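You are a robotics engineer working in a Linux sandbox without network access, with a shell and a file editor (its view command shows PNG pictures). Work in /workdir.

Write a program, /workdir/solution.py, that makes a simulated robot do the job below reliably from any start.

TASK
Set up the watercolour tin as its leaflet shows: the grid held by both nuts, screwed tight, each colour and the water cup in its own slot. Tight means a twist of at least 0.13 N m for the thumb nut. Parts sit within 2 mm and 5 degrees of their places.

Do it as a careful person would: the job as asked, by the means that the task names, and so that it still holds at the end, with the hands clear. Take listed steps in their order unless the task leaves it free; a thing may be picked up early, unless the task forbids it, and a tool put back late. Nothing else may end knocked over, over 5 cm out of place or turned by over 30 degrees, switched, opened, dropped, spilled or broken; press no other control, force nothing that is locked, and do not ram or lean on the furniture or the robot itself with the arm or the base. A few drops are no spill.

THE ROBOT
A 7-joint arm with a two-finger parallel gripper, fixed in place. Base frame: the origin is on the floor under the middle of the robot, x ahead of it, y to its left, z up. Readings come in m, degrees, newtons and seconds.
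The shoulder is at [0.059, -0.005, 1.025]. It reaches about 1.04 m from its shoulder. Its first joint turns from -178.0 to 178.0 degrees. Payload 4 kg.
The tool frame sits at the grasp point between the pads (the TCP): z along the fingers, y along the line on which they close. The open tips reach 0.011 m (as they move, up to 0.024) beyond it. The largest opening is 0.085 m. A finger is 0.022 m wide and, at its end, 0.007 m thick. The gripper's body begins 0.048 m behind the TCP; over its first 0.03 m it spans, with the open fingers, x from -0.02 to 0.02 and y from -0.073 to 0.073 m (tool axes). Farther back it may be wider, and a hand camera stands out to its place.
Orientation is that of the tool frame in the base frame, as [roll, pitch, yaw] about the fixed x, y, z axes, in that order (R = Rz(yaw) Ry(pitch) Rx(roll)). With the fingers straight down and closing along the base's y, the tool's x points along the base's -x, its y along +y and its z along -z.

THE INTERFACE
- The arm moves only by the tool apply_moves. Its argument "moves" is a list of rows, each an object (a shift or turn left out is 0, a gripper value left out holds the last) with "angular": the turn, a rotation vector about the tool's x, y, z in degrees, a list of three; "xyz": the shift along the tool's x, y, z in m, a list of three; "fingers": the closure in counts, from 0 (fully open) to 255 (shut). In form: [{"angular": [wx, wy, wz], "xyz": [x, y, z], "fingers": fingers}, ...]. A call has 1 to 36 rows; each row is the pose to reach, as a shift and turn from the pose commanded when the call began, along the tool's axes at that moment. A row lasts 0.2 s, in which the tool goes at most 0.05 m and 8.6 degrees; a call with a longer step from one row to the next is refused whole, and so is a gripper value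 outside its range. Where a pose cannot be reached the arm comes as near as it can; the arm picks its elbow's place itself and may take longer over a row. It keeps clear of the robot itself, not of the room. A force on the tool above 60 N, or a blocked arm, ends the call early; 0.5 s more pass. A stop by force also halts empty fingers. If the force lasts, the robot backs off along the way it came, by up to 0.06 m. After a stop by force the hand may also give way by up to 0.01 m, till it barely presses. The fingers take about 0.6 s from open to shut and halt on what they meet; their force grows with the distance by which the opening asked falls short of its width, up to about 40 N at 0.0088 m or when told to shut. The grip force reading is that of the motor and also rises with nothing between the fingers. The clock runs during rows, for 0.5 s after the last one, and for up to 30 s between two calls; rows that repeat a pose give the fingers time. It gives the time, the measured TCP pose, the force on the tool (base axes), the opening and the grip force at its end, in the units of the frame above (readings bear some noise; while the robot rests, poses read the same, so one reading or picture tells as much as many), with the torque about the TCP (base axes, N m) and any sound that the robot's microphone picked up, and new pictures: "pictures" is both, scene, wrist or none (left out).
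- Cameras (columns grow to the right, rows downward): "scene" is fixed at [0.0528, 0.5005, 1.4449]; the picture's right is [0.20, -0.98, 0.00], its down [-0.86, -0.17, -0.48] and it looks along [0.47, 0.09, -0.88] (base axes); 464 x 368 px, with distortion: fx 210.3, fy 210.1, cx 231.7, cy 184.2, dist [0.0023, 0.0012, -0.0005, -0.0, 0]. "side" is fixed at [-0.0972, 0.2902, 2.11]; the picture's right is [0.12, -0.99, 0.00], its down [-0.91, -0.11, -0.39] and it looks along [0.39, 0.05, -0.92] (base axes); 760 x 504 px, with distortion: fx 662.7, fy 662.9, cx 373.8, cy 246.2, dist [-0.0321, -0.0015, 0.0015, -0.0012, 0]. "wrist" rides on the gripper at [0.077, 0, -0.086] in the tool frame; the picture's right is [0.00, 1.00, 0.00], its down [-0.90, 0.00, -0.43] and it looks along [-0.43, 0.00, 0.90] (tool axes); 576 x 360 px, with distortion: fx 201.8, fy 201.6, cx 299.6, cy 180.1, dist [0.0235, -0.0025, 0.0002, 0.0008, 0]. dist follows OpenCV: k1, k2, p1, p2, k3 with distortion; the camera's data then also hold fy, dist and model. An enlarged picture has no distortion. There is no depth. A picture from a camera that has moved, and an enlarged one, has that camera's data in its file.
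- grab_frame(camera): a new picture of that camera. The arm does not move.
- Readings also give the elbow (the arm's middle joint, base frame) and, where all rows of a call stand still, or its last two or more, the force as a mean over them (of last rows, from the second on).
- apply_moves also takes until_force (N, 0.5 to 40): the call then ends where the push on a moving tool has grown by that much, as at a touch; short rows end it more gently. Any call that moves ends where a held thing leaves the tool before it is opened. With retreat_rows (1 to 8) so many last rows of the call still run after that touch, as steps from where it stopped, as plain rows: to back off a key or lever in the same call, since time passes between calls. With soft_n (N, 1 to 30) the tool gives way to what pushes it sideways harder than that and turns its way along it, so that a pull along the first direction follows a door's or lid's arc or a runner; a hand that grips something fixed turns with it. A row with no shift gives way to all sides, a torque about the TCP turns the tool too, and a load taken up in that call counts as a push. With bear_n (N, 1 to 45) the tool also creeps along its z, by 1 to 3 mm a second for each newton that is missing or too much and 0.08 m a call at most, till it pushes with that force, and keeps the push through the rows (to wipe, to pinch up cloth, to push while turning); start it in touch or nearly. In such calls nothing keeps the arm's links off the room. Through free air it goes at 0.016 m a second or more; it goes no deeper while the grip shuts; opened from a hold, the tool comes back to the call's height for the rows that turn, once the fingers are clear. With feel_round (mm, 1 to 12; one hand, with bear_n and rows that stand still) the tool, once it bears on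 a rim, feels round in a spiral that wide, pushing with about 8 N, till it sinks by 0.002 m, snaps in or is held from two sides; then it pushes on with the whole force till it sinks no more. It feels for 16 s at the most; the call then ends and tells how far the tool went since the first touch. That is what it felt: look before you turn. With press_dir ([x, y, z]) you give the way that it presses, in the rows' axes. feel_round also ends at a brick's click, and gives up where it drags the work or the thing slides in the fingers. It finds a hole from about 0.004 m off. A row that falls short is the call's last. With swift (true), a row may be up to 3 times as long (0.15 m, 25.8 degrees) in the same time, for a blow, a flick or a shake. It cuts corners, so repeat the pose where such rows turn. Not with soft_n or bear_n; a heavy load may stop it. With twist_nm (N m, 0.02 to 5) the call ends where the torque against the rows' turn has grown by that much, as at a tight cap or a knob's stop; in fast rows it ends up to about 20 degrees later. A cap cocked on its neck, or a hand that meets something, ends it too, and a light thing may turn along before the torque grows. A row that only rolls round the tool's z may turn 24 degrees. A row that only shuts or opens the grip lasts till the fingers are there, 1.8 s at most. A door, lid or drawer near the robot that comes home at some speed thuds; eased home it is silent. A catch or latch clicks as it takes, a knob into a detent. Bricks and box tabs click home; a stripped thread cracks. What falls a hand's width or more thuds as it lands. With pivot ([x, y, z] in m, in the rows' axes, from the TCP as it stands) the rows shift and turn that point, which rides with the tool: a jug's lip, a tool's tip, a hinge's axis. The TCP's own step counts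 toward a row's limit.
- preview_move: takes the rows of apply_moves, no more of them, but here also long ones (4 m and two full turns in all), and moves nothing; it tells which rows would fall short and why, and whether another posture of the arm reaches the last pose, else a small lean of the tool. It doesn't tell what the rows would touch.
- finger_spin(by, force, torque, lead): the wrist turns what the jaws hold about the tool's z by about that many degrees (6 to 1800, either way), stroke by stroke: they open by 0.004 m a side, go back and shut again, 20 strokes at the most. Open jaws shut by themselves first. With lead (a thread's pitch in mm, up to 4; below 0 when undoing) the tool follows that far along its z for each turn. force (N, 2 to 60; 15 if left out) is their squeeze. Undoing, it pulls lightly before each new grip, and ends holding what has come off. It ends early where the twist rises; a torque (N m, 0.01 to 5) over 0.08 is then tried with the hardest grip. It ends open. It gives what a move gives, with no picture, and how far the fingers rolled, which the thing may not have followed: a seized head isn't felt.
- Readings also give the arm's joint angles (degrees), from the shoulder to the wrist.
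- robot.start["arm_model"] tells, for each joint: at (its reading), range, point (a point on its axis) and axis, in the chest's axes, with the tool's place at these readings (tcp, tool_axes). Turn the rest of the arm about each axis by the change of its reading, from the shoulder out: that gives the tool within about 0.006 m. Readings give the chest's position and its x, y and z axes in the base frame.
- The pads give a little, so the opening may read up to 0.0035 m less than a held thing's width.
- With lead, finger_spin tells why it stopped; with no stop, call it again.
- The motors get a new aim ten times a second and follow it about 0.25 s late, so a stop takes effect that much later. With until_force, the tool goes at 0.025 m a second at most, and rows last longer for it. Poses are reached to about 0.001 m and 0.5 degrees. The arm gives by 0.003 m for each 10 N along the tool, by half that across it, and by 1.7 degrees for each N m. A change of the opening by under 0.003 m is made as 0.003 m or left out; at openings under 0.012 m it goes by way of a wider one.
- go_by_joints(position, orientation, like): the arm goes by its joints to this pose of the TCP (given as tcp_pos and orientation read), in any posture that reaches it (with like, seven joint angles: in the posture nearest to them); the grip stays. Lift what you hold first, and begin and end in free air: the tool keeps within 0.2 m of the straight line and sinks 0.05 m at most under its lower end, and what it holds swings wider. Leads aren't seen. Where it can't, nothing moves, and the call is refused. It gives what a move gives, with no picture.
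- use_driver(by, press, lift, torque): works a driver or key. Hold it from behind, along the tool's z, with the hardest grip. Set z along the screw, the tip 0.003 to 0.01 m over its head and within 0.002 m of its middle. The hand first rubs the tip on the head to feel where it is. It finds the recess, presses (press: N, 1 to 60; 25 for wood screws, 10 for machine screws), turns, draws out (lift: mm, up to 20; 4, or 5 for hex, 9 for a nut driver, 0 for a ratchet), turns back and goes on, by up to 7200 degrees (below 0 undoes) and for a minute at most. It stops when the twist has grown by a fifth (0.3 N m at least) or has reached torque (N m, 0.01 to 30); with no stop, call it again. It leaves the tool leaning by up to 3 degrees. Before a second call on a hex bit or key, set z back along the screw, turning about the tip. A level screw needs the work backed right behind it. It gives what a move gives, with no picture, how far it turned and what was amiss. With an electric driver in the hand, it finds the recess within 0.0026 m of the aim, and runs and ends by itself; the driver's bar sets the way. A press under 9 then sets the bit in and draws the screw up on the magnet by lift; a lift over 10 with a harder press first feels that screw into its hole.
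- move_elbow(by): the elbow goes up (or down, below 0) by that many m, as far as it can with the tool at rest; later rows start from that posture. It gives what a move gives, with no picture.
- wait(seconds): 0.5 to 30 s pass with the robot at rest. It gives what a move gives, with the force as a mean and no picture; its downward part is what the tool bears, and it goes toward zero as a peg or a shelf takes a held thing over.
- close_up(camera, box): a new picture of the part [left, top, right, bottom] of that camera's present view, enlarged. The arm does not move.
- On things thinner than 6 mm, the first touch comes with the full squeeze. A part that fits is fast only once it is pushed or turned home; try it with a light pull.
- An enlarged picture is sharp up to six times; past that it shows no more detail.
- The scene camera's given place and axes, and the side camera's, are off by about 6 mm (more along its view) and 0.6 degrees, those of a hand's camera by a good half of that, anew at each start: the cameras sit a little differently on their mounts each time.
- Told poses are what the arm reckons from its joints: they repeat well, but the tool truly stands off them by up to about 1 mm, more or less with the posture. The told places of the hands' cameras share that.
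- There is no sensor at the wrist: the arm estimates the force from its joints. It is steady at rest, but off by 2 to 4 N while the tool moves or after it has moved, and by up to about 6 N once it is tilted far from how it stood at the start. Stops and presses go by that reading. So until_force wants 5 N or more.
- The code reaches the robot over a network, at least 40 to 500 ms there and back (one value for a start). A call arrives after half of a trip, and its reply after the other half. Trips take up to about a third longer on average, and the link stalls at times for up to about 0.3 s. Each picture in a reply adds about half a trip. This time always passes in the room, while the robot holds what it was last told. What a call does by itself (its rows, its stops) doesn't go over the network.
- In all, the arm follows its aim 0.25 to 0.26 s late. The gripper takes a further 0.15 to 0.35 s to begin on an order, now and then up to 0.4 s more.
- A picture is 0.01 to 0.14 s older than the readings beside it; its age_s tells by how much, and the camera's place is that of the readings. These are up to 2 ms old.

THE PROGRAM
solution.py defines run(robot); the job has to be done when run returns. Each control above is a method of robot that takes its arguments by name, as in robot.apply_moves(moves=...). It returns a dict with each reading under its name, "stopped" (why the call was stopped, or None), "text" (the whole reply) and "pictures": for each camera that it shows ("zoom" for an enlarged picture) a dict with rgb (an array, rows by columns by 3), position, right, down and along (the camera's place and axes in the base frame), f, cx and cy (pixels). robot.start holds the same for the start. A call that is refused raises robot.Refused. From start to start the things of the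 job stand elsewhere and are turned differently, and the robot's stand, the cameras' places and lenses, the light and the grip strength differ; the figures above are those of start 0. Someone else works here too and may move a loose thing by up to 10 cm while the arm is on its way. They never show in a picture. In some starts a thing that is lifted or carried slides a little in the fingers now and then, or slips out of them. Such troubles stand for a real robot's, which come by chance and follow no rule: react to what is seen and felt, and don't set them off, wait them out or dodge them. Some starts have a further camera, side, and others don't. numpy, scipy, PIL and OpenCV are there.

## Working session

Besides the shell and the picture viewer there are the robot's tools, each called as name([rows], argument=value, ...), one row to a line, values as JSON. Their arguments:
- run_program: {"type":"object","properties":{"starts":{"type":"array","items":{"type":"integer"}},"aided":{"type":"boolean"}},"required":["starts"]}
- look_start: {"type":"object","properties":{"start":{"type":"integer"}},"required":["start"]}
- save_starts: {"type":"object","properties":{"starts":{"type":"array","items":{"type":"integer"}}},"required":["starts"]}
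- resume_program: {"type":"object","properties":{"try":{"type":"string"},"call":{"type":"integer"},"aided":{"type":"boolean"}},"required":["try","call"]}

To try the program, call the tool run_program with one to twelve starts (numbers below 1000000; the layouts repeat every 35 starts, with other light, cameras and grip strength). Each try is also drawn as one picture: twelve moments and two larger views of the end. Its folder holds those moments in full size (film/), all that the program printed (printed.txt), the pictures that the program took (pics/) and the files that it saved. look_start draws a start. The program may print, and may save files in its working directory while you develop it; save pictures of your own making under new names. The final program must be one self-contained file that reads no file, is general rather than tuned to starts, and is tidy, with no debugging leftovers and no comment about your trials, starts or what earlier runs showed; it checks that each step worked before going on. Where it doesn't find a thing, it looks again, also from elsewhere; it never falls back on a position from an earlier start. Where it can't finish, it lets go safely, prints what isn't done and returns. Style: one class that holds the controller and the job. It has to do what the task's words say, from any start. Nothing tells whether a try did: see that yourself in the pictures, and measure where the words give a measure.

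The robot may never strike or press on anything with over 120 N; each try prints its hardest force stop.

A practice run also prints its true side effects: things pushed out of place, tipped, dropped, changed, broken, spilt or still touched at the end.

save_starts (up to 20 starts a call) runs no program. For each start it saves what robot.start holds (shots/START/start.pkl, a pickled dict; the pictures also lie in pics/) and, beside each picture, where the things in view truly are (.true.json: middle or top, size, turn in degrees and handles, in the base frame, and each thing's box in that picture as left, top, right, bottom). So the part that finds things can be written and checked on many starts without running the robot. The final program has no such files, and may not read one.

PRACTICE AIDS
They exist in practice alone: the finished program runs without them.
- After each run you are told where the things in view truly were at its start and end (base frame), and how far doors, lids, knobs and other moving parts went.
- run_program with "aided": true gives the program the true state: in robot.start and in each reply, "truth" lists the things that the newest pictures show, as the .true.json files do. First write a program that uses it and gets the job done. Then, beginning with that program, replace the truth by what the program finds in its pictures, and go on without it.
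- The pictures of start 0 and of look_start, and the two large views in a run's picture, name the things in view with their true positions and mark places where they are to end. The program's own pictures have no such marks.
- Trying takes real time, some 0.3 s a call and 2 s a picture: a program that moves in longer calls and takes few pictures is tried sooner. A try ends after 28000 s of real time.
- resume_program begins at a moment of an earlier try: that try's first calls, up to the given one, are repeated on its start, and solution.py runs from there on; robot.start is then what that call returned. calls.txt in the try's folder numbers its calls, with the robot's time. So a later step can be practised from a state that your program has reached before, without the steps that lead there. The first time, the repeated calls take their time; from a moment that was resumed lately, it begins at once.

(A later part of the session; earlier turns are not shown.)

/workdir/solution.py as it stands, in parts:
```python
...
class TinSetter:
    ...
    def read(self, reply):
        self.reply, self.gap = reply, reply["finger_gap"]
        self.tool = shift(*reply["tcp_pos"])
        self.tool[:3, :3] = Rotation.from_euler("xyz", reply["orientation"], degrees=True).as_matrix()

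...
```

View /workdir/view/m1.png

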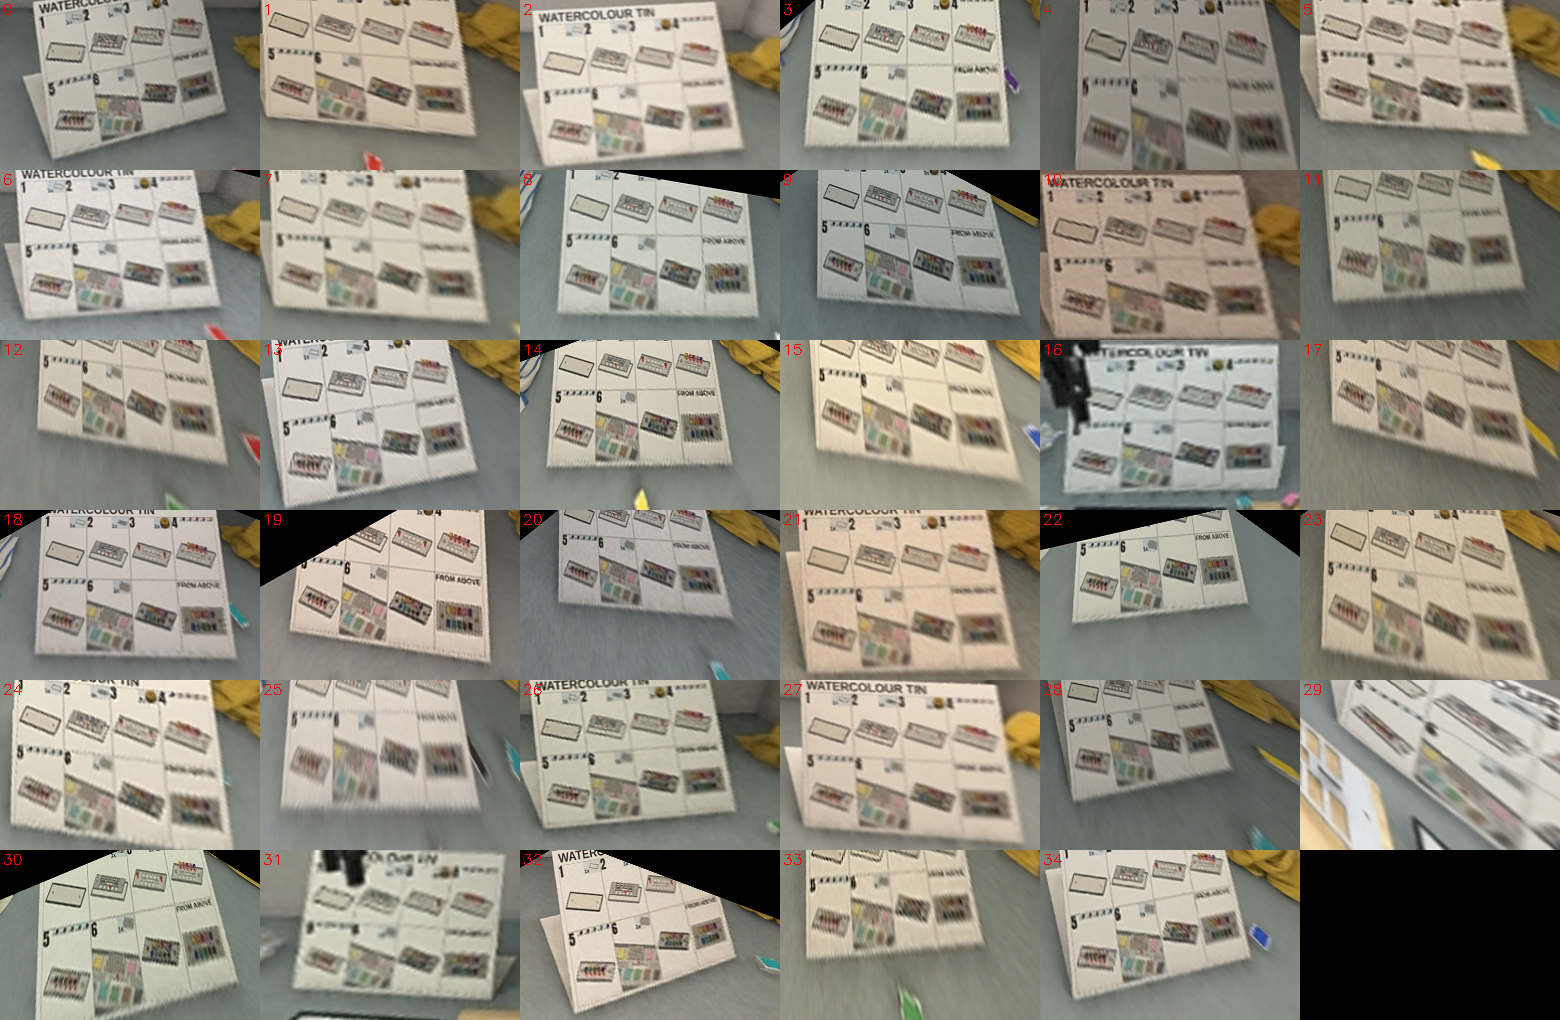

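run_program(starts=[2102,2105,2108,2111,2114,2117,2120,2123,2126,2129,2132,771203])

```text
start 2102: the program ran to its end; ended at 1389 s after 478 calls; force stops 0; side effects: none; picture: runs/034_start2102/film.png
truly, at the start (base frame, m): studio paint tin middle [0.445, 0.418, 0.749], turned -48.0 degrees; pan grid middle [0.217, 0.641, 0.76], turned -40.0 degrees; water cup middle [0.023, 0.584, 0.754], turned -50.0 degrees; yellow paint pan middle [0.612, 0.146, 0.757], turned 71.0 degrees; orange paint pan middle [0.761, 0.064, 0.748], turned -130.0 degrees; red paint pan middle [0.743, 0.104, 0.751], turned 165.0 degrees; pink paint pan middle [0.575, 0.292, 0.757], turned 33.0 degrees; purple paint pan middle [0.542, 0.143, 0.757], turned -45.0 degrees; blue paint pan middle [0.721, 0.221, 0.757], turned -79.0 degrees; teal paint pan middle [0.59, 0.072, 0.757], turned 26.0 degrees; green paint pan middle [0.315, 0.319, 0.748], turned 154.0 degrees; brown paint pan middle [0.7, 0.162, 0.757], turned -53.0 degrees; black paint pan middle [0.656, 0.088, 0.757], turned 53.0 degrees; thumb nut middle [0.062, 0.531, 0.747], turned 70.0 degrees; thumb nut middle [0.233, 0.393, 0.747], turned -94.0 degrees; pan board middle [0.624, 0.191, 0.744], turned -45.0 degrees
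truly, at the end (base frame, m): studio paint tin middle [0.445, 0.417, 0.749], turned -48.0 degrees; pan grid middle [0.445, 0.417, 0.755], turned -48.0 degrees; water cup middle [0.446, 0.417, 0.758], turned 133.0 degrees; yellow paint pan middle [0.425, 0.491, 0.752], turned 133.0 degrees; orange paint pan middle [0.448, 0.466, 0.752], turned 132.0 degrees; red paint pan middle [0.47, 0.441, 0.752], turned 132.0 degrees; pink paint pan middle [0.494, 0.416, 0.752], turned -48.0 degrees; purple paint pan middle [0.517, 0.391, 0.752], turned -48.0 degrees; blue paint pan middle [0.373, 0.444, 0.752], turned -48.0 degrees; teal paint pan middle [0.396, 0.419, 0.752], turned -48.0 degrees; green paint pan middle [0.419, 0.394, 0.752], turned 132.0 degrees; brown paint pan middle [0.442, 0.369, 0.752], turned -48.0 degrees; black paint pan middle [0.465, 0.344, 0.752], turned 133.0 degrees; thumb nut middle [0.518, 0.337, 0.757], turned 7.0 degrees; thumb nut middle [0.372, 0.497, 0.757], turned 83.0 degrees; watercolour tin leaflet middle [0.61, 0.593, 0.873], turned -41.0 degrees
Setback at the left nut: the nut slipped out of the fingers.
Setback at the left nut: the nut slipped out of the fingers.
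The tin is set up.

start 2105: the program ran to its end; ended at 910 s after 340 calls; force stops 0; side effects: none; picture: runs/034_start2105/film.png
truly, at the start (base frame, m): studio paint tin middle [0.511, 0.346, 0.749], turned -45.0 degrees; pan grid middle [0.296, 0.577, 0.76], turned -49.0 degrees; water cup middle [0.089, 0.545, 0.754], turned -177.0 degrees; yellow paint pan middle [0.663, 0.374, 0.748], turned -167.0 degrees; orange paint pan middle [0.807, 0.057, 0.754], turned -89.0 degrees; red paint pan middle [0.752, -0.054, 0.748], turned -23.0 degrees; pink paint pan middle [0.46, 0.197, 0.748], turned -104.0 degrees; purple paint pan middle [0.543, 0.161, 0.755], turned 51.0 degrees; blue paint pan middle [0.658, 0.201, 0.757], turned -52.0 degrees; teal paint pan middle [0.871, 0.266, 0.748], turned -70.0 degrees; green paint pan middle [0.74, 0.21, 0.757], turned 0.0 degrees; brown paint pan middle [0.764, 0.098, 0.757], turned -53.0 degrees; black paint pan middle [0.726, 0.066, 0.757], turned -113.0 degrees; thumb nut middle [0.21, 0.501, 0.756], turned -4.0 degrees; thumb nut middle [0.331, 0.364, 0.747], turned 93.0 degrees; pan board middle [0.687, 0.127, 0.744], turned -45.0 degrees
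truly, at the end (base frame, m): studio paint tin middle [0.51, 0.348, 0.749], turned -45.0 degrees; pan grid middle [0.51, 0.348, 0.755], turned -45.0 degrees; water cup middle [0.51, 0.348, 0.758], turned 135.0 degrees; yellow paint pan middle [0.486, 0.421, 0.752], turned 135.0 degrees; orange paint pan middle [0.51, 0.397, 0.752], turned -45.0 degrees; red paint pan middle [0.534, 0.373, 0.752], turned -45.0 degrees; pink paint pan middle [0.558, 0.349, 0.752], turned -45.0 degrees; purple paint pan middle [0.582, 0.325, 0.752], turned 135.0 degrees; blue paint pan middle [0.436, 0.372, 0.752], turned -45.0 degrees; teal paint pan middle [0.461, 0.348, 0.752], turned -45.0 degrees; green paint pan middle [0.485, 0.324, 0.752], turned -45.0 degrees; brown paint pan middle [0.509, 0.3, 0.752], turned -45.0 degrees; black paint pan middle [0.533, 0.275, 0.752], turned -45.0 degrees; thumb nut middle [0.587, 0.272, 0.757], turned 25.0 degrees; thumb nut middle [0.434, 0.424, 0.757], turned 77.0 degrees; pan board middle [0.687, 0.127, 0.744], turned -45.0 degrees
The tin is set up.

start 2108: the program ran to its end; ended at 1230 s after 406 calls; force stops 0; side effects: none; picture: runs/034_start2108/film.png
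truly, at the start (base frame, m): studio paint tin middle [0.404, 0.453, 0.749], turned -45.0 degrees; pan grid middle [0.183, 0.682, 0.76], turned -41.0 degrees; water cup middle [0.059, 0.592, 0.759], turned 33.0 degrees; yellow paint pan middle [0.285, 0.378, 0.748], turned -45.0 degrees; orange paint pan middle [0.683, 0.368, 0.751], turned -101.0 degrees; red paint pan middle [0.33, 0.297, 0.748], turned 116.0 degrees; pink paint pan middle [0.594, 0.293, 0.757], turned -114.0 degrees; purple paint pan middle [0.363, 0.224, 0.748], turned -142.0 degrees; blue paint pan middle [0.5, 0.121, 0.755], turned -91.0 degrees; teal paint pan middle [0.52, 0.261, 0.757], turned -65.0 degrees; green paint pan middle [0.75, 0.166, 0.748], turned 166.0 degrees; brown paint pan middle [0.665, 0.204, 0.757], turned -55.0 degrees; black paint pan middle [0.767, 0.254, 0.755], turned -99.0 degrees; thumb nut middle [0.16, 0.506, 0.75], turned -35.0 degrees; thumb nut middle [0.255, 0.41, 0.747], turned 34.0 degrees; grid board middle [0.162, 0.657, 0.744], turned -41.0 degrees
truly, at the end (base frame, m): studio paint tin middle [0.404, 0.451, 0.749], turned -45.0 degrees; pan grid middle [0.404, 0.451, 0.755], turned -45.0 degrees; water cup middle [0.404, 0.451, 0.758], turned -45.0 degrees; yellow paint pan middle [0.38, 0.524, 0.752], turned -45.0 degrees; orange paint pan middle [0.404, 0.5, 0.752], turned -45.0 degrees; red paint pan middle [0.428, 0.476, 0.752], turned 135.0 degrees; pink paint pan middle [0.452, 0.452, 0.752], turned -45.0 degrees; purple paint pan middle [0.476, 0.427, 0.752], turned 135.0 degrees; blue paint pan middle [0.331, 0.475, 0.752], turned -45.0 degrees; teal paint pan middle [0.355, 0.451, 0.752], turned -45.0 degrees; green paint pan middle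 [0.379, 0.427, 0.752], turned 135.0 degrees; brown paint pan middle [0.403, 0.403, 0.752], turned -45.0 degrees; black paint pan middle [0.427, 0.378, 0.752], turned -45.0 degrees; thumb nut middle [0.48, 0.375, 0.757], turned -175.0 degrees; thumb nut middle [0.328, 0.528, 0.757], turned -42.0 degrees; pan board middle [0.589, 0.236, 0.744], turned -47.0 degrees
The tin is set up.

start 2111: the program ran to its end; ended at 1051 s after 400 calls; force stops 0; side effects: none; picture: runs/034_start2111/film.png
truly, at the start (base frame, m): studio paint tin middle [0.474, 0.377, 0.749], turned -50.0 degrees; pan grid middle [0.258, 0.603, 0.76], turned -45.0 degrees; water cup middle [0.119, 0.591, 0.763], turned 73.0 degrees; yellow paint pan middle [0.912, 0.173, 0.748], turned 150.0 degrees; orange paint pan middle [0.648, 0.27, 0.757], turned -112.0 degrees; red paint pan middle [0.545, 0.039, 0.748], turned 47.0 degrees; pink paint pan middle [0.71, -0.041, 0.748], turned -137.0 degrees; purple paint pan middle [0.539, 0.476, 0.748], turned 53.0 degrees; blue paint pan middle [0.598, 0.15, 0.757], turned -126.0 degrees; teal paint pan middle [0.587, 0.004, 0.748], turned 48.0 degrees; green paint pan middle [0.416, 0.244, 0.748], turned 175.0 degrees; brown paint pan middle [0.736, 0.126, 0.757], turned -53.0 degrees; black paint pan middle [0.849, 0.093, 0.748], turned 7.0 degrees; thumb nut middle [0.192, 0.405, 0.747], turned -164.0 degrees; thumb nut middle [0.307, 0.309, 0.747], turned 39.0 degrees; pan board middle [0.659, 0.156, 0.744], turned -45.0 degrees
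truly, at the end (base frame, m): studio paint tin middle [0.475, 0.378, 0.749], turned -50.0 degrees; pan grid middle [0.476, 0.379, 0.755], turned -50.0 degrees; water cup middle [0.476, 0.379, 0.758], turned -49.0 degrees; yellow paint pan middle [0.458, 0.454, 0.752], turned 130.0 degrees; orange paint pan middle [0.481, 0.427, 0.752], turned -50.0 degrees; red paint pan middle [0.503, 0.402, 0.752], turned 130.0 degrees; pink paint pan middle [0.525, 0.376, 0.752], turned 130.0 degrees; purple paint pan middle [0.547, 0.349, 0.752], turned 130.0 degrees; blue paint pan middle [0.405, 0.409, 0.752], turned -50.0 degrees; teal paint pan middle [0.427, 0.383, 0.752], turned 130.0 degrees; green paint pan middle [0.449, 0.357, 0.752], turned 130.0 degrees; brown paint pan middle [0.471, 0.331, 0.752], turned -50.0 degrees; black paint pan middle [0.493, 0.305, 0.752], turned 130.0 degrees; thumb nut middle [0.545, 0.296, 0.757], turned 172.0 degrees; thumb nut middle [0.405, 0.461, 0.757], turned -12.0 degrees; pan board middle [0.659, 0.156, 0.744], turned -45.0 degrees
Setback at the grid: the grid slipped out of the fingers.
Setback at the right nut: the nut slipped out of the fingers.
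The tin is set up.

start 2114: the program ran to its end; ended at 886 s after 330 calls; force stops 0; side effects: none; picture: runs/034_start2114/film.png
truly, at the start (base frame, m): studio paint tin middle [0.369, 0.346, 0.749], turned -45.0 degrees; pan grid middle [0.157, 0.579, 0.76], turned -48.0 degrees; water cup middle [-0.039, 0.584, 0.761], turned 27.0 degrees; yellow paint pan middle [0.456, 0.463, 0.748], turned -19.0 degrees; orange paint pan middle [0.562, 0.062, 0.757], turned 108.0 degrees; red paint pan middle [0.691, 0.123, 0.757], turned 129.0 degrees; pink paint pan middle [0.481, 0.025, 0.757], turned 43.0 degrees; purple paint pan middle [0.694, 0.023, 0.748], turned -151.0 degrees; blue paint pan middle [0.589, 0.295, 0.757], turned 21.0 degrees; teal paint pan middle [0.667, 0.16, 0.757], turned -130.0 degrees; green paint pan middle [0.752, 0.08, 0.748], turned 121.0 degrees; brown paint pan middle [0.638, 0.097, 0.757], turned -56.0 degrees; black paint pan middle [0.514, 0.088, 0.757], turned -2.0 degrees; thumb nut middle [0.044, 0.455, 0.747], turned 143.0 degrees; thumb nut middle [0.192, 0.368, 0.747], turned 63.0 degrees; pan board middle [0.563, 0.13, 0.744], turned -48.0 degrees
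truly, at the end (base frame, m): studio paint tin middle [0.371, 0.348, 0.749], turned -45.0 degrees; pan grid middle [0.37, 0.348, 0.755], turned -45.0 degrees; water cup middle [0.371, 0.348, 0.758], turned -45.0 degrees; yellow paint pan middle [0.347, 0.421, 0.752], turned -45.0 degrees; orange paint pan middle [0.37, 0.397, 0.752], turned 135.0 degrees; red paint pan middle [0.394, 0.372, 0.752], turned 135.0 degrees; pink paint pan middle [0.418, 0.348, 0.752], turned 135.0 degrees; purple paint pan middle [0.443, 0.324, 0.752], turned 135.0 degrees; blue paint pan middle [0.297, 0.371, 0.752], turned -45.0 degrees; teal paint pan middle [0.321, 0.348, 0.752], turned -45.0 degrees; green paint pan middle [0.345, 0.323, 0.752], turned 135.0 degrees; brown paint pan middle [0.37, 0.299, 0.752], turned -45.0 degrees; black paint pan middle [0.393, 0.275, 0.752], turned -45.0 degrees; thumb nut middle [0.446, 0.271, 0.757], turned 136.0 degrees; thumb nut middle [0.295, 0.424, 0.757], turned 46.0 degrees; pan board middle [0.563, 0.13, 0.744], turned -48.0 degrees
The tin is set up.

start 2117: the program ran to its end; ended at 1021 s after 377 calls; force stops 0; side effects: none; picture: runs/034_start2117/film.png
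truly, at the start (base frame, m): studio paint tin middle [0.44, 0.346, 0.749], turned -45.0 degrees; pan grid middle [0.225, 0.572, 0.76], turned -42.0 degrees; water cup middle [0.029, 0.524, 0.754], turned 128.0 degrees; yellow paint pan middle [0.773, 0.287, 0.748], turned -180.0 degrees; orange paint pan middle [0.605, 0.163, 0.757], turned 4.0 degrees; red paint pan middle [0.78, 0.147, 0.757], turned 132.0 degrees; pink paint pan middle [0.345, 0.21, 0.748], turned 67.0 degrees; purple paint pan middle [0.772, 0.025, 0.748], turned 5.0 degrees; blue paint pan middle [0.541, 0.137, 0.757], turned -50.0 degrees; teal paint pan middle [0.593, 0.079, 0.757], turned -17.0 degrees; green paint pan middle [0.673, 0.207, 0.757], turned -48.0 degrees; brown paint pan middle [0.703, 0.081, 0.757], turned -48.0 degrees; black paint pan middle [0.465, 0.087, 0.757], turned 123.0 degrees; thumb nut middle [0.173, 0.421, 0.75], turned -38.0 degrees; thumb nut middle [0.306, 0.26, 0.747], turned 141.0 degrees; pan board middle [0.624, 0.103, 0.744], turned -40.0 degrees
truly, at the end (base frame, m): studio paint tin middle [0.438, 0.348, 0.749], turned -45.0 degrees; pan grid middle [0.438, 0.349, 0.755], turned -46.0 degrees; water cup middle [0.438, 0.349, 0.758], turned -46.0 degrees; yellow paint pan middle [0.414, 0.422, 0.752], turned 135.0 degrees; orange paint pan middle [0.438, 0.398, 0.752], turned -45.0 degrees; red paint pan middle [0.463, 0.373, 0.752], turned 135.0 degrees; pink paint pan middle [0.486, 0.35, 0.752], turned 135.0 degrees; purple paint pan middle [0.51, 0.325, 0.752], turned -46.0 degrees; blue paint pan middle [0.364, 0.373, 0.752], turned -45.0 degrees; teal paint pan middle [0.388, 0.349, 0.752], turned -46.0 degrees; green paint pan middle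 [0.413, 0.325, 0.752], turned -45.0 degrees; brown paint pan middle [0.436, 0.3, 0.752], turned -46.0 degrees; black paint pan middle [0.46, 0.276, 0.752], turned 135.0 degrees; thumb nut middle [0.514, 0.271, 0.757], turned -117.0 degrees; thumb nut middle [0.362, 0.425, 0.757], turned 134.0 degrees; grid board middle [0.202, 0.547, 0.744], turned -42.0 degrees
Setback at the purple pan: the fingers missed the pan.
The tin is set up.

start 2120: the program ran to its end; ended at 959 s after 379 calls; force stops 0; side effects: none; picture: runs/034_start2120/film.png
truly, at the start (base frame, m): studio paint tin middle [0.397, 0.384, 0.749], turned -41.0 degrees; pan grid middle [0.187, 0.603, 0.76], turned -45.0 degrees; water cup middle [0.002, 0.634, 0.76], turned -172.0 degrees; yellow paint pan middle [0.757, 0.14, 0.754], turned -84.0 degrees; orange paint pan middle [0.506, 0.202, 0.757], turned 138.0 degrees; red paint pan middle [0.237, 0.356, 0.748], turned 4.0 degrees; pink paint pan middle [0.489, 0.05, 0.754], turned 86.0 degrees; purple paint pan middle [0.665, 0.264, 0.757], turned 163.0 degrees; blue paint pan middle [0.332, 0.2, 0.748], turned -12.0 degrees; teal paint pan middle [0.58, 0.387, 0.748], turned 132.0 degrees; green paint pan middle [0.72, 0.094, 0.751], turned -26.0 degrees; brown paint pan middle [0.665, 0.126, 0.757], turned -53.0 degrees; black paint pan middle [0.631, 0.086, 0.757], turned -93.0 degrees; thumb nut middle [0.071, 0.578, 0.756], turned -158.0 degrees; thumb nut middle [0.107, 0.485, 0.752], turned 146.0 degrees; grid board middle [0.164, 0.58, 0.744], turned -45.0 degrees
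truly, at the end (base frame, m): studio paint tin middle [0.398, 0.384, 0.749], turned -40.0 degrees; pan grid middle [0.399, 0.384, 0.755], turned -40.0 degrees; water cup middle [0.399, 0.384, 0.758], turned 140.0 degrees; yellow paint pan middle [0.37, 0.455, 0.752], turned -40.0 degrees; orange paint pan middle [0.395, 0.433, 0.752], turned 140.0 degrees; red paint pan middle [0.421, 0.411, 0.752], turned -40.0 degrees; pink paint pan middle [0.447, 0.39, 0.752], turned 140.0 degrees; purple paint pan middle [0.474, 0.367, 0.752], turned 140.0 degrees; blue paint pan middle [0.324, 0.402, 0.752], turned -40.0 degrees; teal paint pan middle [0.35, 0.38, 0.752], turned 140.0 degrees; green paint pan middle [0.376, 0.358, 0.752], turned 140.0 degrees; brown paint pan middle [0.402, 0.336, 0.752], turned -40.0 degrees; black paint pan middle [0.428, 0.314, 0.752], turned -40.0 degrees; thumb nut middle [0.481, 0.314, 0.757], turned 137.0 degrees; thumb nut middle [0.316, 0.454, 0.757], turned 141.0 degrees; pan board middle [0.588, 0.156, 0.744], turned -45.0 degrees
The tin is set up.

start 2123: the program ran to its end; ended at 1429 s after 527 calls; force stops 0; side effects: none; picture: runs/034_start2123/film.png
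truly, at the start (base frame, m): studio paint tin middle [0.404, 0.381, 0.749], turned -47.0 degrees; pan grid middle [0.187, 0.603, 0.76], turned -45.0 degrees; water cup middle [0.027, 0.593, 0.763], turned 12.0 degrees; yellow paint pan middle [0.595, 0.086, 0.757], turned -19.0 degrees; orange paint pan middle [0.673, -0.067, 0.748], turned 101.0 degrees; red paint pan middle [0.578, -0.015, 0.757], turned 163.0 degrees; pink paint pan middle [0.736, 0.261, 0.748], turned 157.0 degrees; purple paint pan middle [0.37, 0.234, 0.748], turned -89.0 degrees; blue paint pan middle [0.397, 0.154, 0.752], turned -10.0 degrees; teal paint pan middle [0.547, 0.206, 0.757], turned -87.0 degrees; green paint pan middle [0.603, 0.241, 0.757], turned -175.0 degrees; brown paint pan middle [0.665, 0.126, 0.757], turned -53.0 degrees; black paint pan middle [0.302, 0.281, 0.748], turned 58.0 degrees; thumb nut middle [0.129, 0.416, 0.747], turned 90.0 degrees; thumb nut middle [0.194, 0.346, 0.747], turned -142.0 degrees; watercolour tin leaflet middle [0.571, 0.562, 0.873], turned -49.0 degrees
truly, at the end (base frame, m): studio paint tin middle [0.404, 0.38, 0.749], turned -48.0 degrees; pan grid middle [0.403, 0.38, 0.755], turned -47.0 degrees; water cup middle [0.404, 0.38, 0.758], turned -48.0 degrees; yellow paint pan middle [0.383, 0.454, 0.752], turned -47.0 degrees; orange paint pan middle [0.406, 0.428, 0.752], turned 133.0 degrees; red paint pan middle [0.429, 0.404, 0.752], turned 133.0 degrees; pink paint pan middle [0.452, 0.379, 0.752], turned 133.0 degrees; purple paint pan middle [0.475, 0.354, 0.752], turned -47.0 degrees; blue paint pan middle [0.331, 0.407, 0.752], turned -47.0 degrees; teal paint pan middle [0.354, 0.382, 0.752], turned -47.0 degrees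; green paint pan middle [0.377, 0.357, 0.752], turned 133.0 degrees; brown paint pan middle [0.4, 0.332, 0.752], turned -47.0 degrees; black paint pan middle [0.424, 0.307, 0.752], turned 133.0 degrees; thumb nut middle [0.476, 0.3, 0.757], turned 39.0 degrees; thumb nut middle [0.331, 0.46, 0.757], turned -164.0 degrees; watercolour tin leaflet middle [0.571, 0.562, 0.873], turned -49.0 degrees
Setback at the right nut: the nut slipped out of the fingers.
Setback at the right nut: the fingers missed the nut.
Setback at the purple pan: the pan slipped out of the fingers.
The tin is set up.

start 2126: the program ran to its end; ended at 1082 s after 401 calls; force stops 0; side effects: none; picture: runs/034_start2126/film.png
truly, at the start (base frame, m): studio paint tin middle [0.513, 0.418, 0.749], turned -41.0 degrees; pan grid middle [0.291, 0.648, 0.76], turned -48.0 degrees; water cup middle [0.173, 0.558, 0.76], turned 15.0 degrees; yellow paint pan middle [0.638, 0.071, 0.757], turned -83.0 degrees; orange paint pan middle [0.478, 0.213, 0.748], turned 18.0 degrees; red paint pan middle [0.569, 0.081, 0.748], turned 158.0 degrees; pink paint pan middle [0.715, -0.007, 0.748], turned -70.0 degrees; purple paint pan middle [0.676, 0.29, 0.757], turned -8.0 degrees; blue paint pan middle [0.526, 0.143, 0.748], turned 47.0 degrees; teal paint pan middle [0.817, 0.242, 0.757], turned -84.0 degrees; green paint pan middle [0.795, 0.355, 0.748], turned -142.0 degrees; brown paint pan middle [0.771, 0.162, 0.757], turned -53.0 degrees; black paint pan middle [0.372, 0.352, 0.748], turned -37.0 degrees; thumb nut middle [0.224, 0.532, 0.756], turned 165.0 degrees; thumb nut middle [0.257, 0.42, 0.747], turned -6.0 degrees
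truly, at the end (base frame, m): studio paint tin middle [0.513, 0.416, 0.749], turned -41.0 degrees; pan grid middle [0.514, 0.416, 0.755], turned -41.0 degrees; water cup middle [0.514, 0.416, 0.758], turned -41.0 degrees; yellow paint pan middle [0.486, 0.488, 0.752], turned -42.0 degrees; orange paint pan middle [0.512, 0.465, 0.752], turned -41.0 degrees; red paint pan middle [0.537, 0.442, 0.752], turned 138.0 degrees; pink paint pan middle [0.562, 0.42, 0.752], turned -41.0 degrees; purple paint pan middle [0.588, 0.396, 0.752], turned -41.0 degrees; blue paint pan middle [0.439, 0.435, 0.752], turned 139.0 degrees; teal paint pan middle [0.465, 0.412, 0.752], turned -42.0 degrees; green paint pan middle [0.491, 0.39, 0.752], turned 138.0 degrees; brown paint pan middle [0.516, 0.367, 0.752], turned -42.0 degrees; black paint pan middle [0.542, 0.345, 0.752], turned -41.0 degrees; thumb nut middle [0.594, 0.344, 0.757], turned -132.0 degrees; thumb nut middle [0.432, 0.487, 0.757], turned -42.0 degrees; pan board middle [0.694, 0.191, 0.744], turned -45.0 degrees
Setback at the pink pan: the fingers missed the pan.
Setback at the brown pan: the pan slipped out of the fingers.
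The tin is set up.

start 2129: the program ran to its end; ended at 852 s after 300 calls; force stops 0; side effects: none; picture: runs/034_start2129/film.png
truly, at the start (base frame, m): studio paint tin middle [0.508, 0.188, 0.749], turned -93.0 degrees; pan grid middle [0.518, 0.503, 0.76], turned -88.0 degrees; water cup middle [0.377, 0.598, 0.762], turned -166.0 degrees; yellow paint pan middle [0.699, -0.208, 0.748], turned 175.0 degrees; orange paint pan middle [0.398, 0.027, 0.754], turned 2.0 degrees; red paint pan middle [0.349, 0.081, 0.748], turned 107.0 degrees; pink paint pan middle [0.361, -0.299, 0.748], turned -2.0 degrees; purple paint pan middle [0.653, -0.076, 0.748], turned 151.0 degrees; blue paint pan middle [0.56, -0.217, 0.757], turned 165.0 degrees; teal paint pan middle [0.536, -0.095, 0.757], turned 31.0 degrees; green paint pan middle [0.382, 0.192, 0.748], turned 78.0 degrees; brown paint pan middle [0.51, -0.181, 0.757], turned -98.0 degrees; black paint pan middle [0.372, 0.282, 0.748], turned -151.0 degrees; thumb nut middle [0.343, 0.462, 0.747], turned -97.0 degrees; thumb nut middle [0.342, 0.368, 0.747], turned -150.0 degrees; watercolour tin leaflet middle [0.757, 0.211, 0.873], turned -86.0 degrees
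truly, at the end (base frame, m): studio paint tin middle [0.507, 0.187, 0.749], turned -93.0 degrees; pan grid middle [0.507, 0.187, 0.755], turned -93.0 degrees; water cup middle [0.507, 0.187, 0.758], turned 87.0 degrees; yellow paint pan middle [0.546, 0.253, 0.752], turned 87.0 degrees; orange paint pan middle [0.544, 0.219, 0.752], turned 87.0 degrees; red paint pan middle [0.542, 0.185, 0.752], turned 87.0 degrees; pink paint pan middle [0.54, 0.151, 0.752], turned -93.0 degrees; purple paint pan middle [0.537, 0.117, 0.752], turned -93.0 degrees; blue paint pan middle [0.476, 0.257, 0.752], turned 87.0 degrees; teal paint pan middle [0.474, 0.223, 0.752], turned 87.0 degrees; green paint pan middle [0.472, 0.189, 0.752], turned 87.0 degrees; brown paint pan middle [0.47, 0.156, 0.752], turned -93.0 degrees; black paint pan middle [0.468, 0.121, 0.752], turned -93.0 degrees; thumb nut middle [0.501, 0.08, 0.757], turned -136.0 degrees; thumb nut middle [0.513, 0.295, 0.757], turned 166.0 degrees; watercolour tin leaflet middle [0.757, 0.211, 0.873], turned -86.0 degrees
The tin is set up.

start 2132: the program ran to its end; ended at 935 s after 347 calls; force stops 0; side effects: none; picture: runs/034_start2132/film.png
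truly, at the start (base frame, m): studio paint tin middle [0.29, 0.498, 0.749], turned -45.0 degrees; pan grid middle [0.079, 0.72, 0.76], turned -47.0 degrees; water cup middle [-0.106, 0.659, 0.754], turned -9.0 degrees; yellow paint pan middle [0.604, 0.075, 0.748], turned 19.0 degrees; orange paint pan middle [0.429, 0.083, 0.748], turned 36.0 degrees; red paint pan middle [0.655, 0.218, 0.748], turned 75.0 degrees; pink paint pan middle [0.376, 0.226, 0.757], turned 129.0 degrees; purple paint pan middle [0.615, 0.145, 0.748], turned -170.0 degrees; blue paint pan middle [0.606, 0.391, 0.748], turned 73.0 degrees; teal paint pan middle [0.657, 0.431, 0.748], turned 31.0 degrees; green paint pan middle [0.449, 0.354, 0.757], turned 30.0 degrees; brown paint pan middle [0.559, 0.232, 0.757], turned -53.0 degrees; black paint pan middle [0.32, 0.302, 0.751], turned -52.0 degrees; thumb nut middle [-0.054, 0.617, 0.747], turned 72.0 degrees; thumb nut middle [0.112, 0.486, 0.747], turned -9.0 degrees; grid board middle [0.055, 0.697, 0.744], turned -47.0 degrees
truly, at the end (base frame, m): studio paint tin middle [0.289, 0.496, 0.749], turned -45.0 degrees; pan grid middle [0.289, 0.495, 0.755], turned -46.0 degrees; water cup middle [0.289, 0.495, 0.758], turned -46.0 degrees; yellow paint pan middle [0.266, 0.569, 0.752], turned -46.0 degrees; orange paint pan middle [0.289, 0.544, 0.752], turned 134.0 degrees; red paint pan middle [0.313, 0.52, 0.752], turned 134.0 degrees; pink paint pan middle [0.337, 0.496, 0.752], turned 134.0 degrees; purple paint pan middle [0.361, 0.471, 0.752], turned 134.0 degrees; blue paint pan middle [0.216, 0.52, 0.752], turned 134.0 degrees; teal paint pan middle [0.24, 0.496, 0.752], turned 134.0 degrees; green paint pan middle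 [0.264, 0.471, 0.752], turned -45.0 degrees; brown paint pan middle [0.287, 0.447, 0.752], turned -46.0 degrees; black paint pan middle [0.311, 0.422, 0.752], turned -45.0 degrees; thumb nut middle [0.365, 0.419, 0.757], turned 70.0 degrees; thumb nut middle [0.213, 0.573, 0.757], turned -34.0 degrees; pan board middle [0.482, 0.262, 0.744], turned -45.0 degrees
Setback at the pink pan: the pan is not where it was.
The tin is set up.

start 771203: the program ran to its end; ended at 931 s after 352 calls; force stops 0; side effects: none; picture: runs/034_start771203/film.png
truly, at the start (base frame, m): studio paint tin middle [0.433, 0.418, 0.749], turned -49.0 degrees; pan grid middle [0.223, 0.643, 0.76], turned -44.0 degrees; water cup middle [0.065, 0.559, 0.751], turned 148.0 degrees; yellow paint pan middle [0.542, 0.183, 0.757], turned 99.0 degrees; orange paint pan middle [0.765, 0.048, 0.748], turned 111.0 degrees; red paint pan middle [0.587, 0.269, 0.757], turned -85.0 degrees; pink paint pan middle [0.745, 0.202, 0.757], turned 129.0 degrees; purple paint pan middle [0.557, 0.078, 0.757], turned -13.0 degrees; blue paint pan middle [0.627, 0.354, 0.757], turned -84.0 degrees; teal paint pan middle [0.75, 0.32, 0.748], turned -116.0 degrees; green paint pan middle [0.39, 0.258, 0.748], turned 76.0 degrees; brown paint pan middle [0.7, 0.162, 0.757], turned -53.0 degrees; black paint pan middle [0.615, 0.014, 0.757], turned 154.0 degrees; thumb nut middle [0.196, 0.453, 0.747], turned -46.0 degrees; thumb nut middle [0.248, 0.384, 0.747], turned 165.0 degrees; grid board middle [0.2, 0.619, 0.744], turned -44.0 degrees
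truly, at the end (base frame, m): studio paint tin middle [0.432, 0.418, 0.749], turned -49.0 degrees; pan grid middle [0.431, 0.418, 0.755], turned -49.0 degrees; water cup middle [0.431, 0.418, 0.758], turned -49.0 degrees; yellow paint pan middle [0.413, 0.493, 0.752], turned 131.0 degrees; orange paint pan middle [0.435, 0.467, 0.752], turned 131.0 degrees; red paint pan middle [0.457, 0.441, 0.752], turned -49.0 degrees; pink paint pan middle [0.48, 0.416, 0.752], turned 131.0 degrees; purple paint pan middle [0.502, 0.39, 0.752], turned -50.0 degrees; blue paint pan middle [0.36, 0.447, 0.752], turned -49.0 degrees; teal paint pan middle [0.382, 0.421, 0.752], turned -49.0 degrees; green paint pan middle [0.405, 0.396, 0.752], turned 131.0 degrees; brown paint pan middle [0.427, 0.37, 0.752], turned -49.0 degrees; black paint pan middle [0.449, 0.344, 0.752], turned 131.0 degrees; thumb nut middle [0.361, 0.499, 0.757], turned -84.0 degrees; thumb nut middle [0.502, 0.336, 0.757], turned 128.0 degrees; watercolour tin leaflet middle [0.596, 0.61, 0.873], turned -40.0 degrees
Setback at the brown pan: the pan slipped out of the fingers.
The tin is set up.
```

```bash
cd /workdir && python3 - <<'EOF'
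import re
src=open('tools/measure33.py').read()
new='''D = {
2102: "445 417 -48;445 417 -48;446 417 133;425 491 133;448 466 132;470 441 132;494 416 -48;517 391 -48;373 444 -48;396 419 -48;419 394 132;442 369 -48;465 344 133;518 337;372 497",
2105: "510 348 -45;510 348 -45;510 348 135;486 421 135;510 397 -45;534 373 -45;558 349 -45;582 325 135;436 372 -45;461 348 -45;485 324 -45;509 300 -45;533 275 -45;587 272;434 424",
2108: "404 451 -45;404 451 -45;404 451 -45;380 524 -45;404 500 -45;428 476 135;452 452 -45;476 427 135;331 475 -45;355 451 -45;379 427 135;403 403 -45;427 378 -45;480 375;328 528",
2111: "475 378 -50;476 379 -50;476 379 -49;458 454 130;481 427 -50;503 402 130;525 376 130;547 349 130;405 409 -50;427 383 130;449 357 130;471 331 -50;493 305 130;545 296;405 461",
2114: "371 348 -45;370 348 -45;371 348 -45;347 421 -45;370 397 135;394 372 135;418 348 135;443 324 135;297 371 -45;321 348 -45;345 323 135;370 299 -45;393 275 -45;446 271;295 424",
2117: "438 348 -45;438 349 -46;438 349 -46;414 422 135;438 398 -45;463 373 135;486 350 135;510 325 -46;364 373 -45;388 349 -46;413 325 -45;436 300 -46;460 276 135;514 271;362 425",
2120: "398 384 -40;399 384 -40;399 384 140;370 455 -40;395 433 140;421 411 -40;447 390 140;474 367 140;324 402 -40;350 380 140;376 358 140;402 336 -40;428 314 -40;481 314;316 454",
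2123: "404 380 -48;403 380 -47;404 380 -48;383 454 -47;406 428 133;429 404 133;452 379 133;475 354 -47;331 407 -47;354 382 -47;377 357 133;400 332 -47;424 307 133;476 300;331 460",
2126: "513 416 -41;514 416 -41;514 416 -41;486 488 -42;512 465 -41;537 442 138;562 420 -41;588 396 -41;439 435 139;465 412 -42;491 390 138;516 367 -42;542 345 -41;594 344;432 487",
2129: "507 187 -93;507 187 -93;507 187 87;546 253 87;544 219 87;542 185 87;540 151 -93;537 117 -93;476 257 87;474 223 87;472 189 87;470 156 -93;468 121 -93;501 80;513 295",
2132: "289 496 -45;289 495 -46;289 495 -46;266 569 -46;289 544 134;313 520 134;337 496 134;361 471 134;216 520 134;240 496 134;264 471 -45;287 447 -46;311 422 -45;365 419;213 573",
771203: "432 418 -49;431 418 -49;431 418 -49;413 493 131;435 467 131;457 441 -49;480 416 131;502 390 -50;360 447 -49;382 421 -49;405 396 131;427 370 -49;449 344 131;502 336;361 499",
}
'''
open('tools/measure34.py','w').write(re.sub(r'D = \{.*?\n\}\n',new,src,flags=re.S))
EOF
python3 tools/measure34.py
python3 - <<'EOF'
import cv2,glob,numpy as np
t=[]
for d in sorted(glob.glob('/workdir/runs/034_*')):
    fs=sorted(glob.glob(d+'/pics/*_zoom.png'),key=lambda f:int(f.split('/')[-1].split('_')[0]))
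    im=cv2.resize(cv2.imread(fs[-14]),(480,300)); cv2.putText(im,d.split('start')[-1],(4,20),0,0.6,(0,0,255),2); t.append(im)
cv2.imwrite('/workdir/view/m1.png',np.vstack([np.hstack(t[i:i+3]) for i in range(0,12,3)]))
EOF
cmp solution.py dev/final_v2.py && echo unchanged; grep -c finger_spin runs/034_*/calls.txt | tr '\n' ' '; grep finger_spin runs/034_start2102/calls.txt | head -12
```

```text
2102 vs tin raw 1.2, within rounding of turn 1.0 | vs grid 1.2 1.0 deg 1.0
2105 vs tin raw 1.3, within rounding of turn 1.3 | vs grid 1.3 1.3 deg 0.0
2108 vs tin raw 1.1, within rounding of turn 0.9 | vs grid 1.1 0.9 deg 0.0
2111 vs tin raw 2.0, within rounding of turn 1.9 | vs grid 1.7 1.2 deg 1.0
2114 vs tin raw 1.9, within rounding of turn 1.9 | vs grid 1.4 1.2 deg 0.0
2117 vs tin raw 2.1, within rounding of turn 1.8 | vs grid 2.0 1.4 deg 1.0
2120 vs tin raw 1.7, within rounding of turn 1.5 | vs grid 1.2 1.2 deg 0.0
2123 vs tin raw 1.5, within rounding of turn 1.4 | vs grid 1.9 1.2 deg 1.0
2126 vs tin raw 1.9, within rounding of turn 1.5 | vs grid 1.9 1.2 deg 1.0
2129 vs tin raw 1.4, within rounding of turn 0.9 | vs grid 1.4 0.9 deg 0.0
2132 vs tin raw 1.9, within rounding of turn 1.3 | vs grid 2.0 1.2 deg 1.0
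771203 vs tin raw 1.4, within rounding of turn 1.4 | vs grid 1.0 1.0 deg 1.0
unchanged
runs/034_start2102/calls.txt:10 runs/034_start2105/calls.txt:8 runs/034_start2108/calls.txt:10 runs/034_start2111/calls.txt:8 runs/034_start2114/calls.txt:8 runs/034_start2117/calls.txt:8 runs/034_start2120/calls.txt:8 runs/034_start2123/calls.txt:10 runs/034_start2126/calls.txt:8 runs/034_start2129/calls.txt:8 runs/034_start2132/calls.txt:8 runs/034_start771203/calls.txt:8 139 335.7 s finger_spin
147 410.1 s finger_spin
220 641.7 s finger_spin
227 710.8 s finger_spin
234 774.9 s finger_spin
241 796.2 s finger_spin
257 872.5 s finger_spin
264 947.2 s finger_spin
272 1011.9 s finger_spin
279 1034.9 s finger_spin
```

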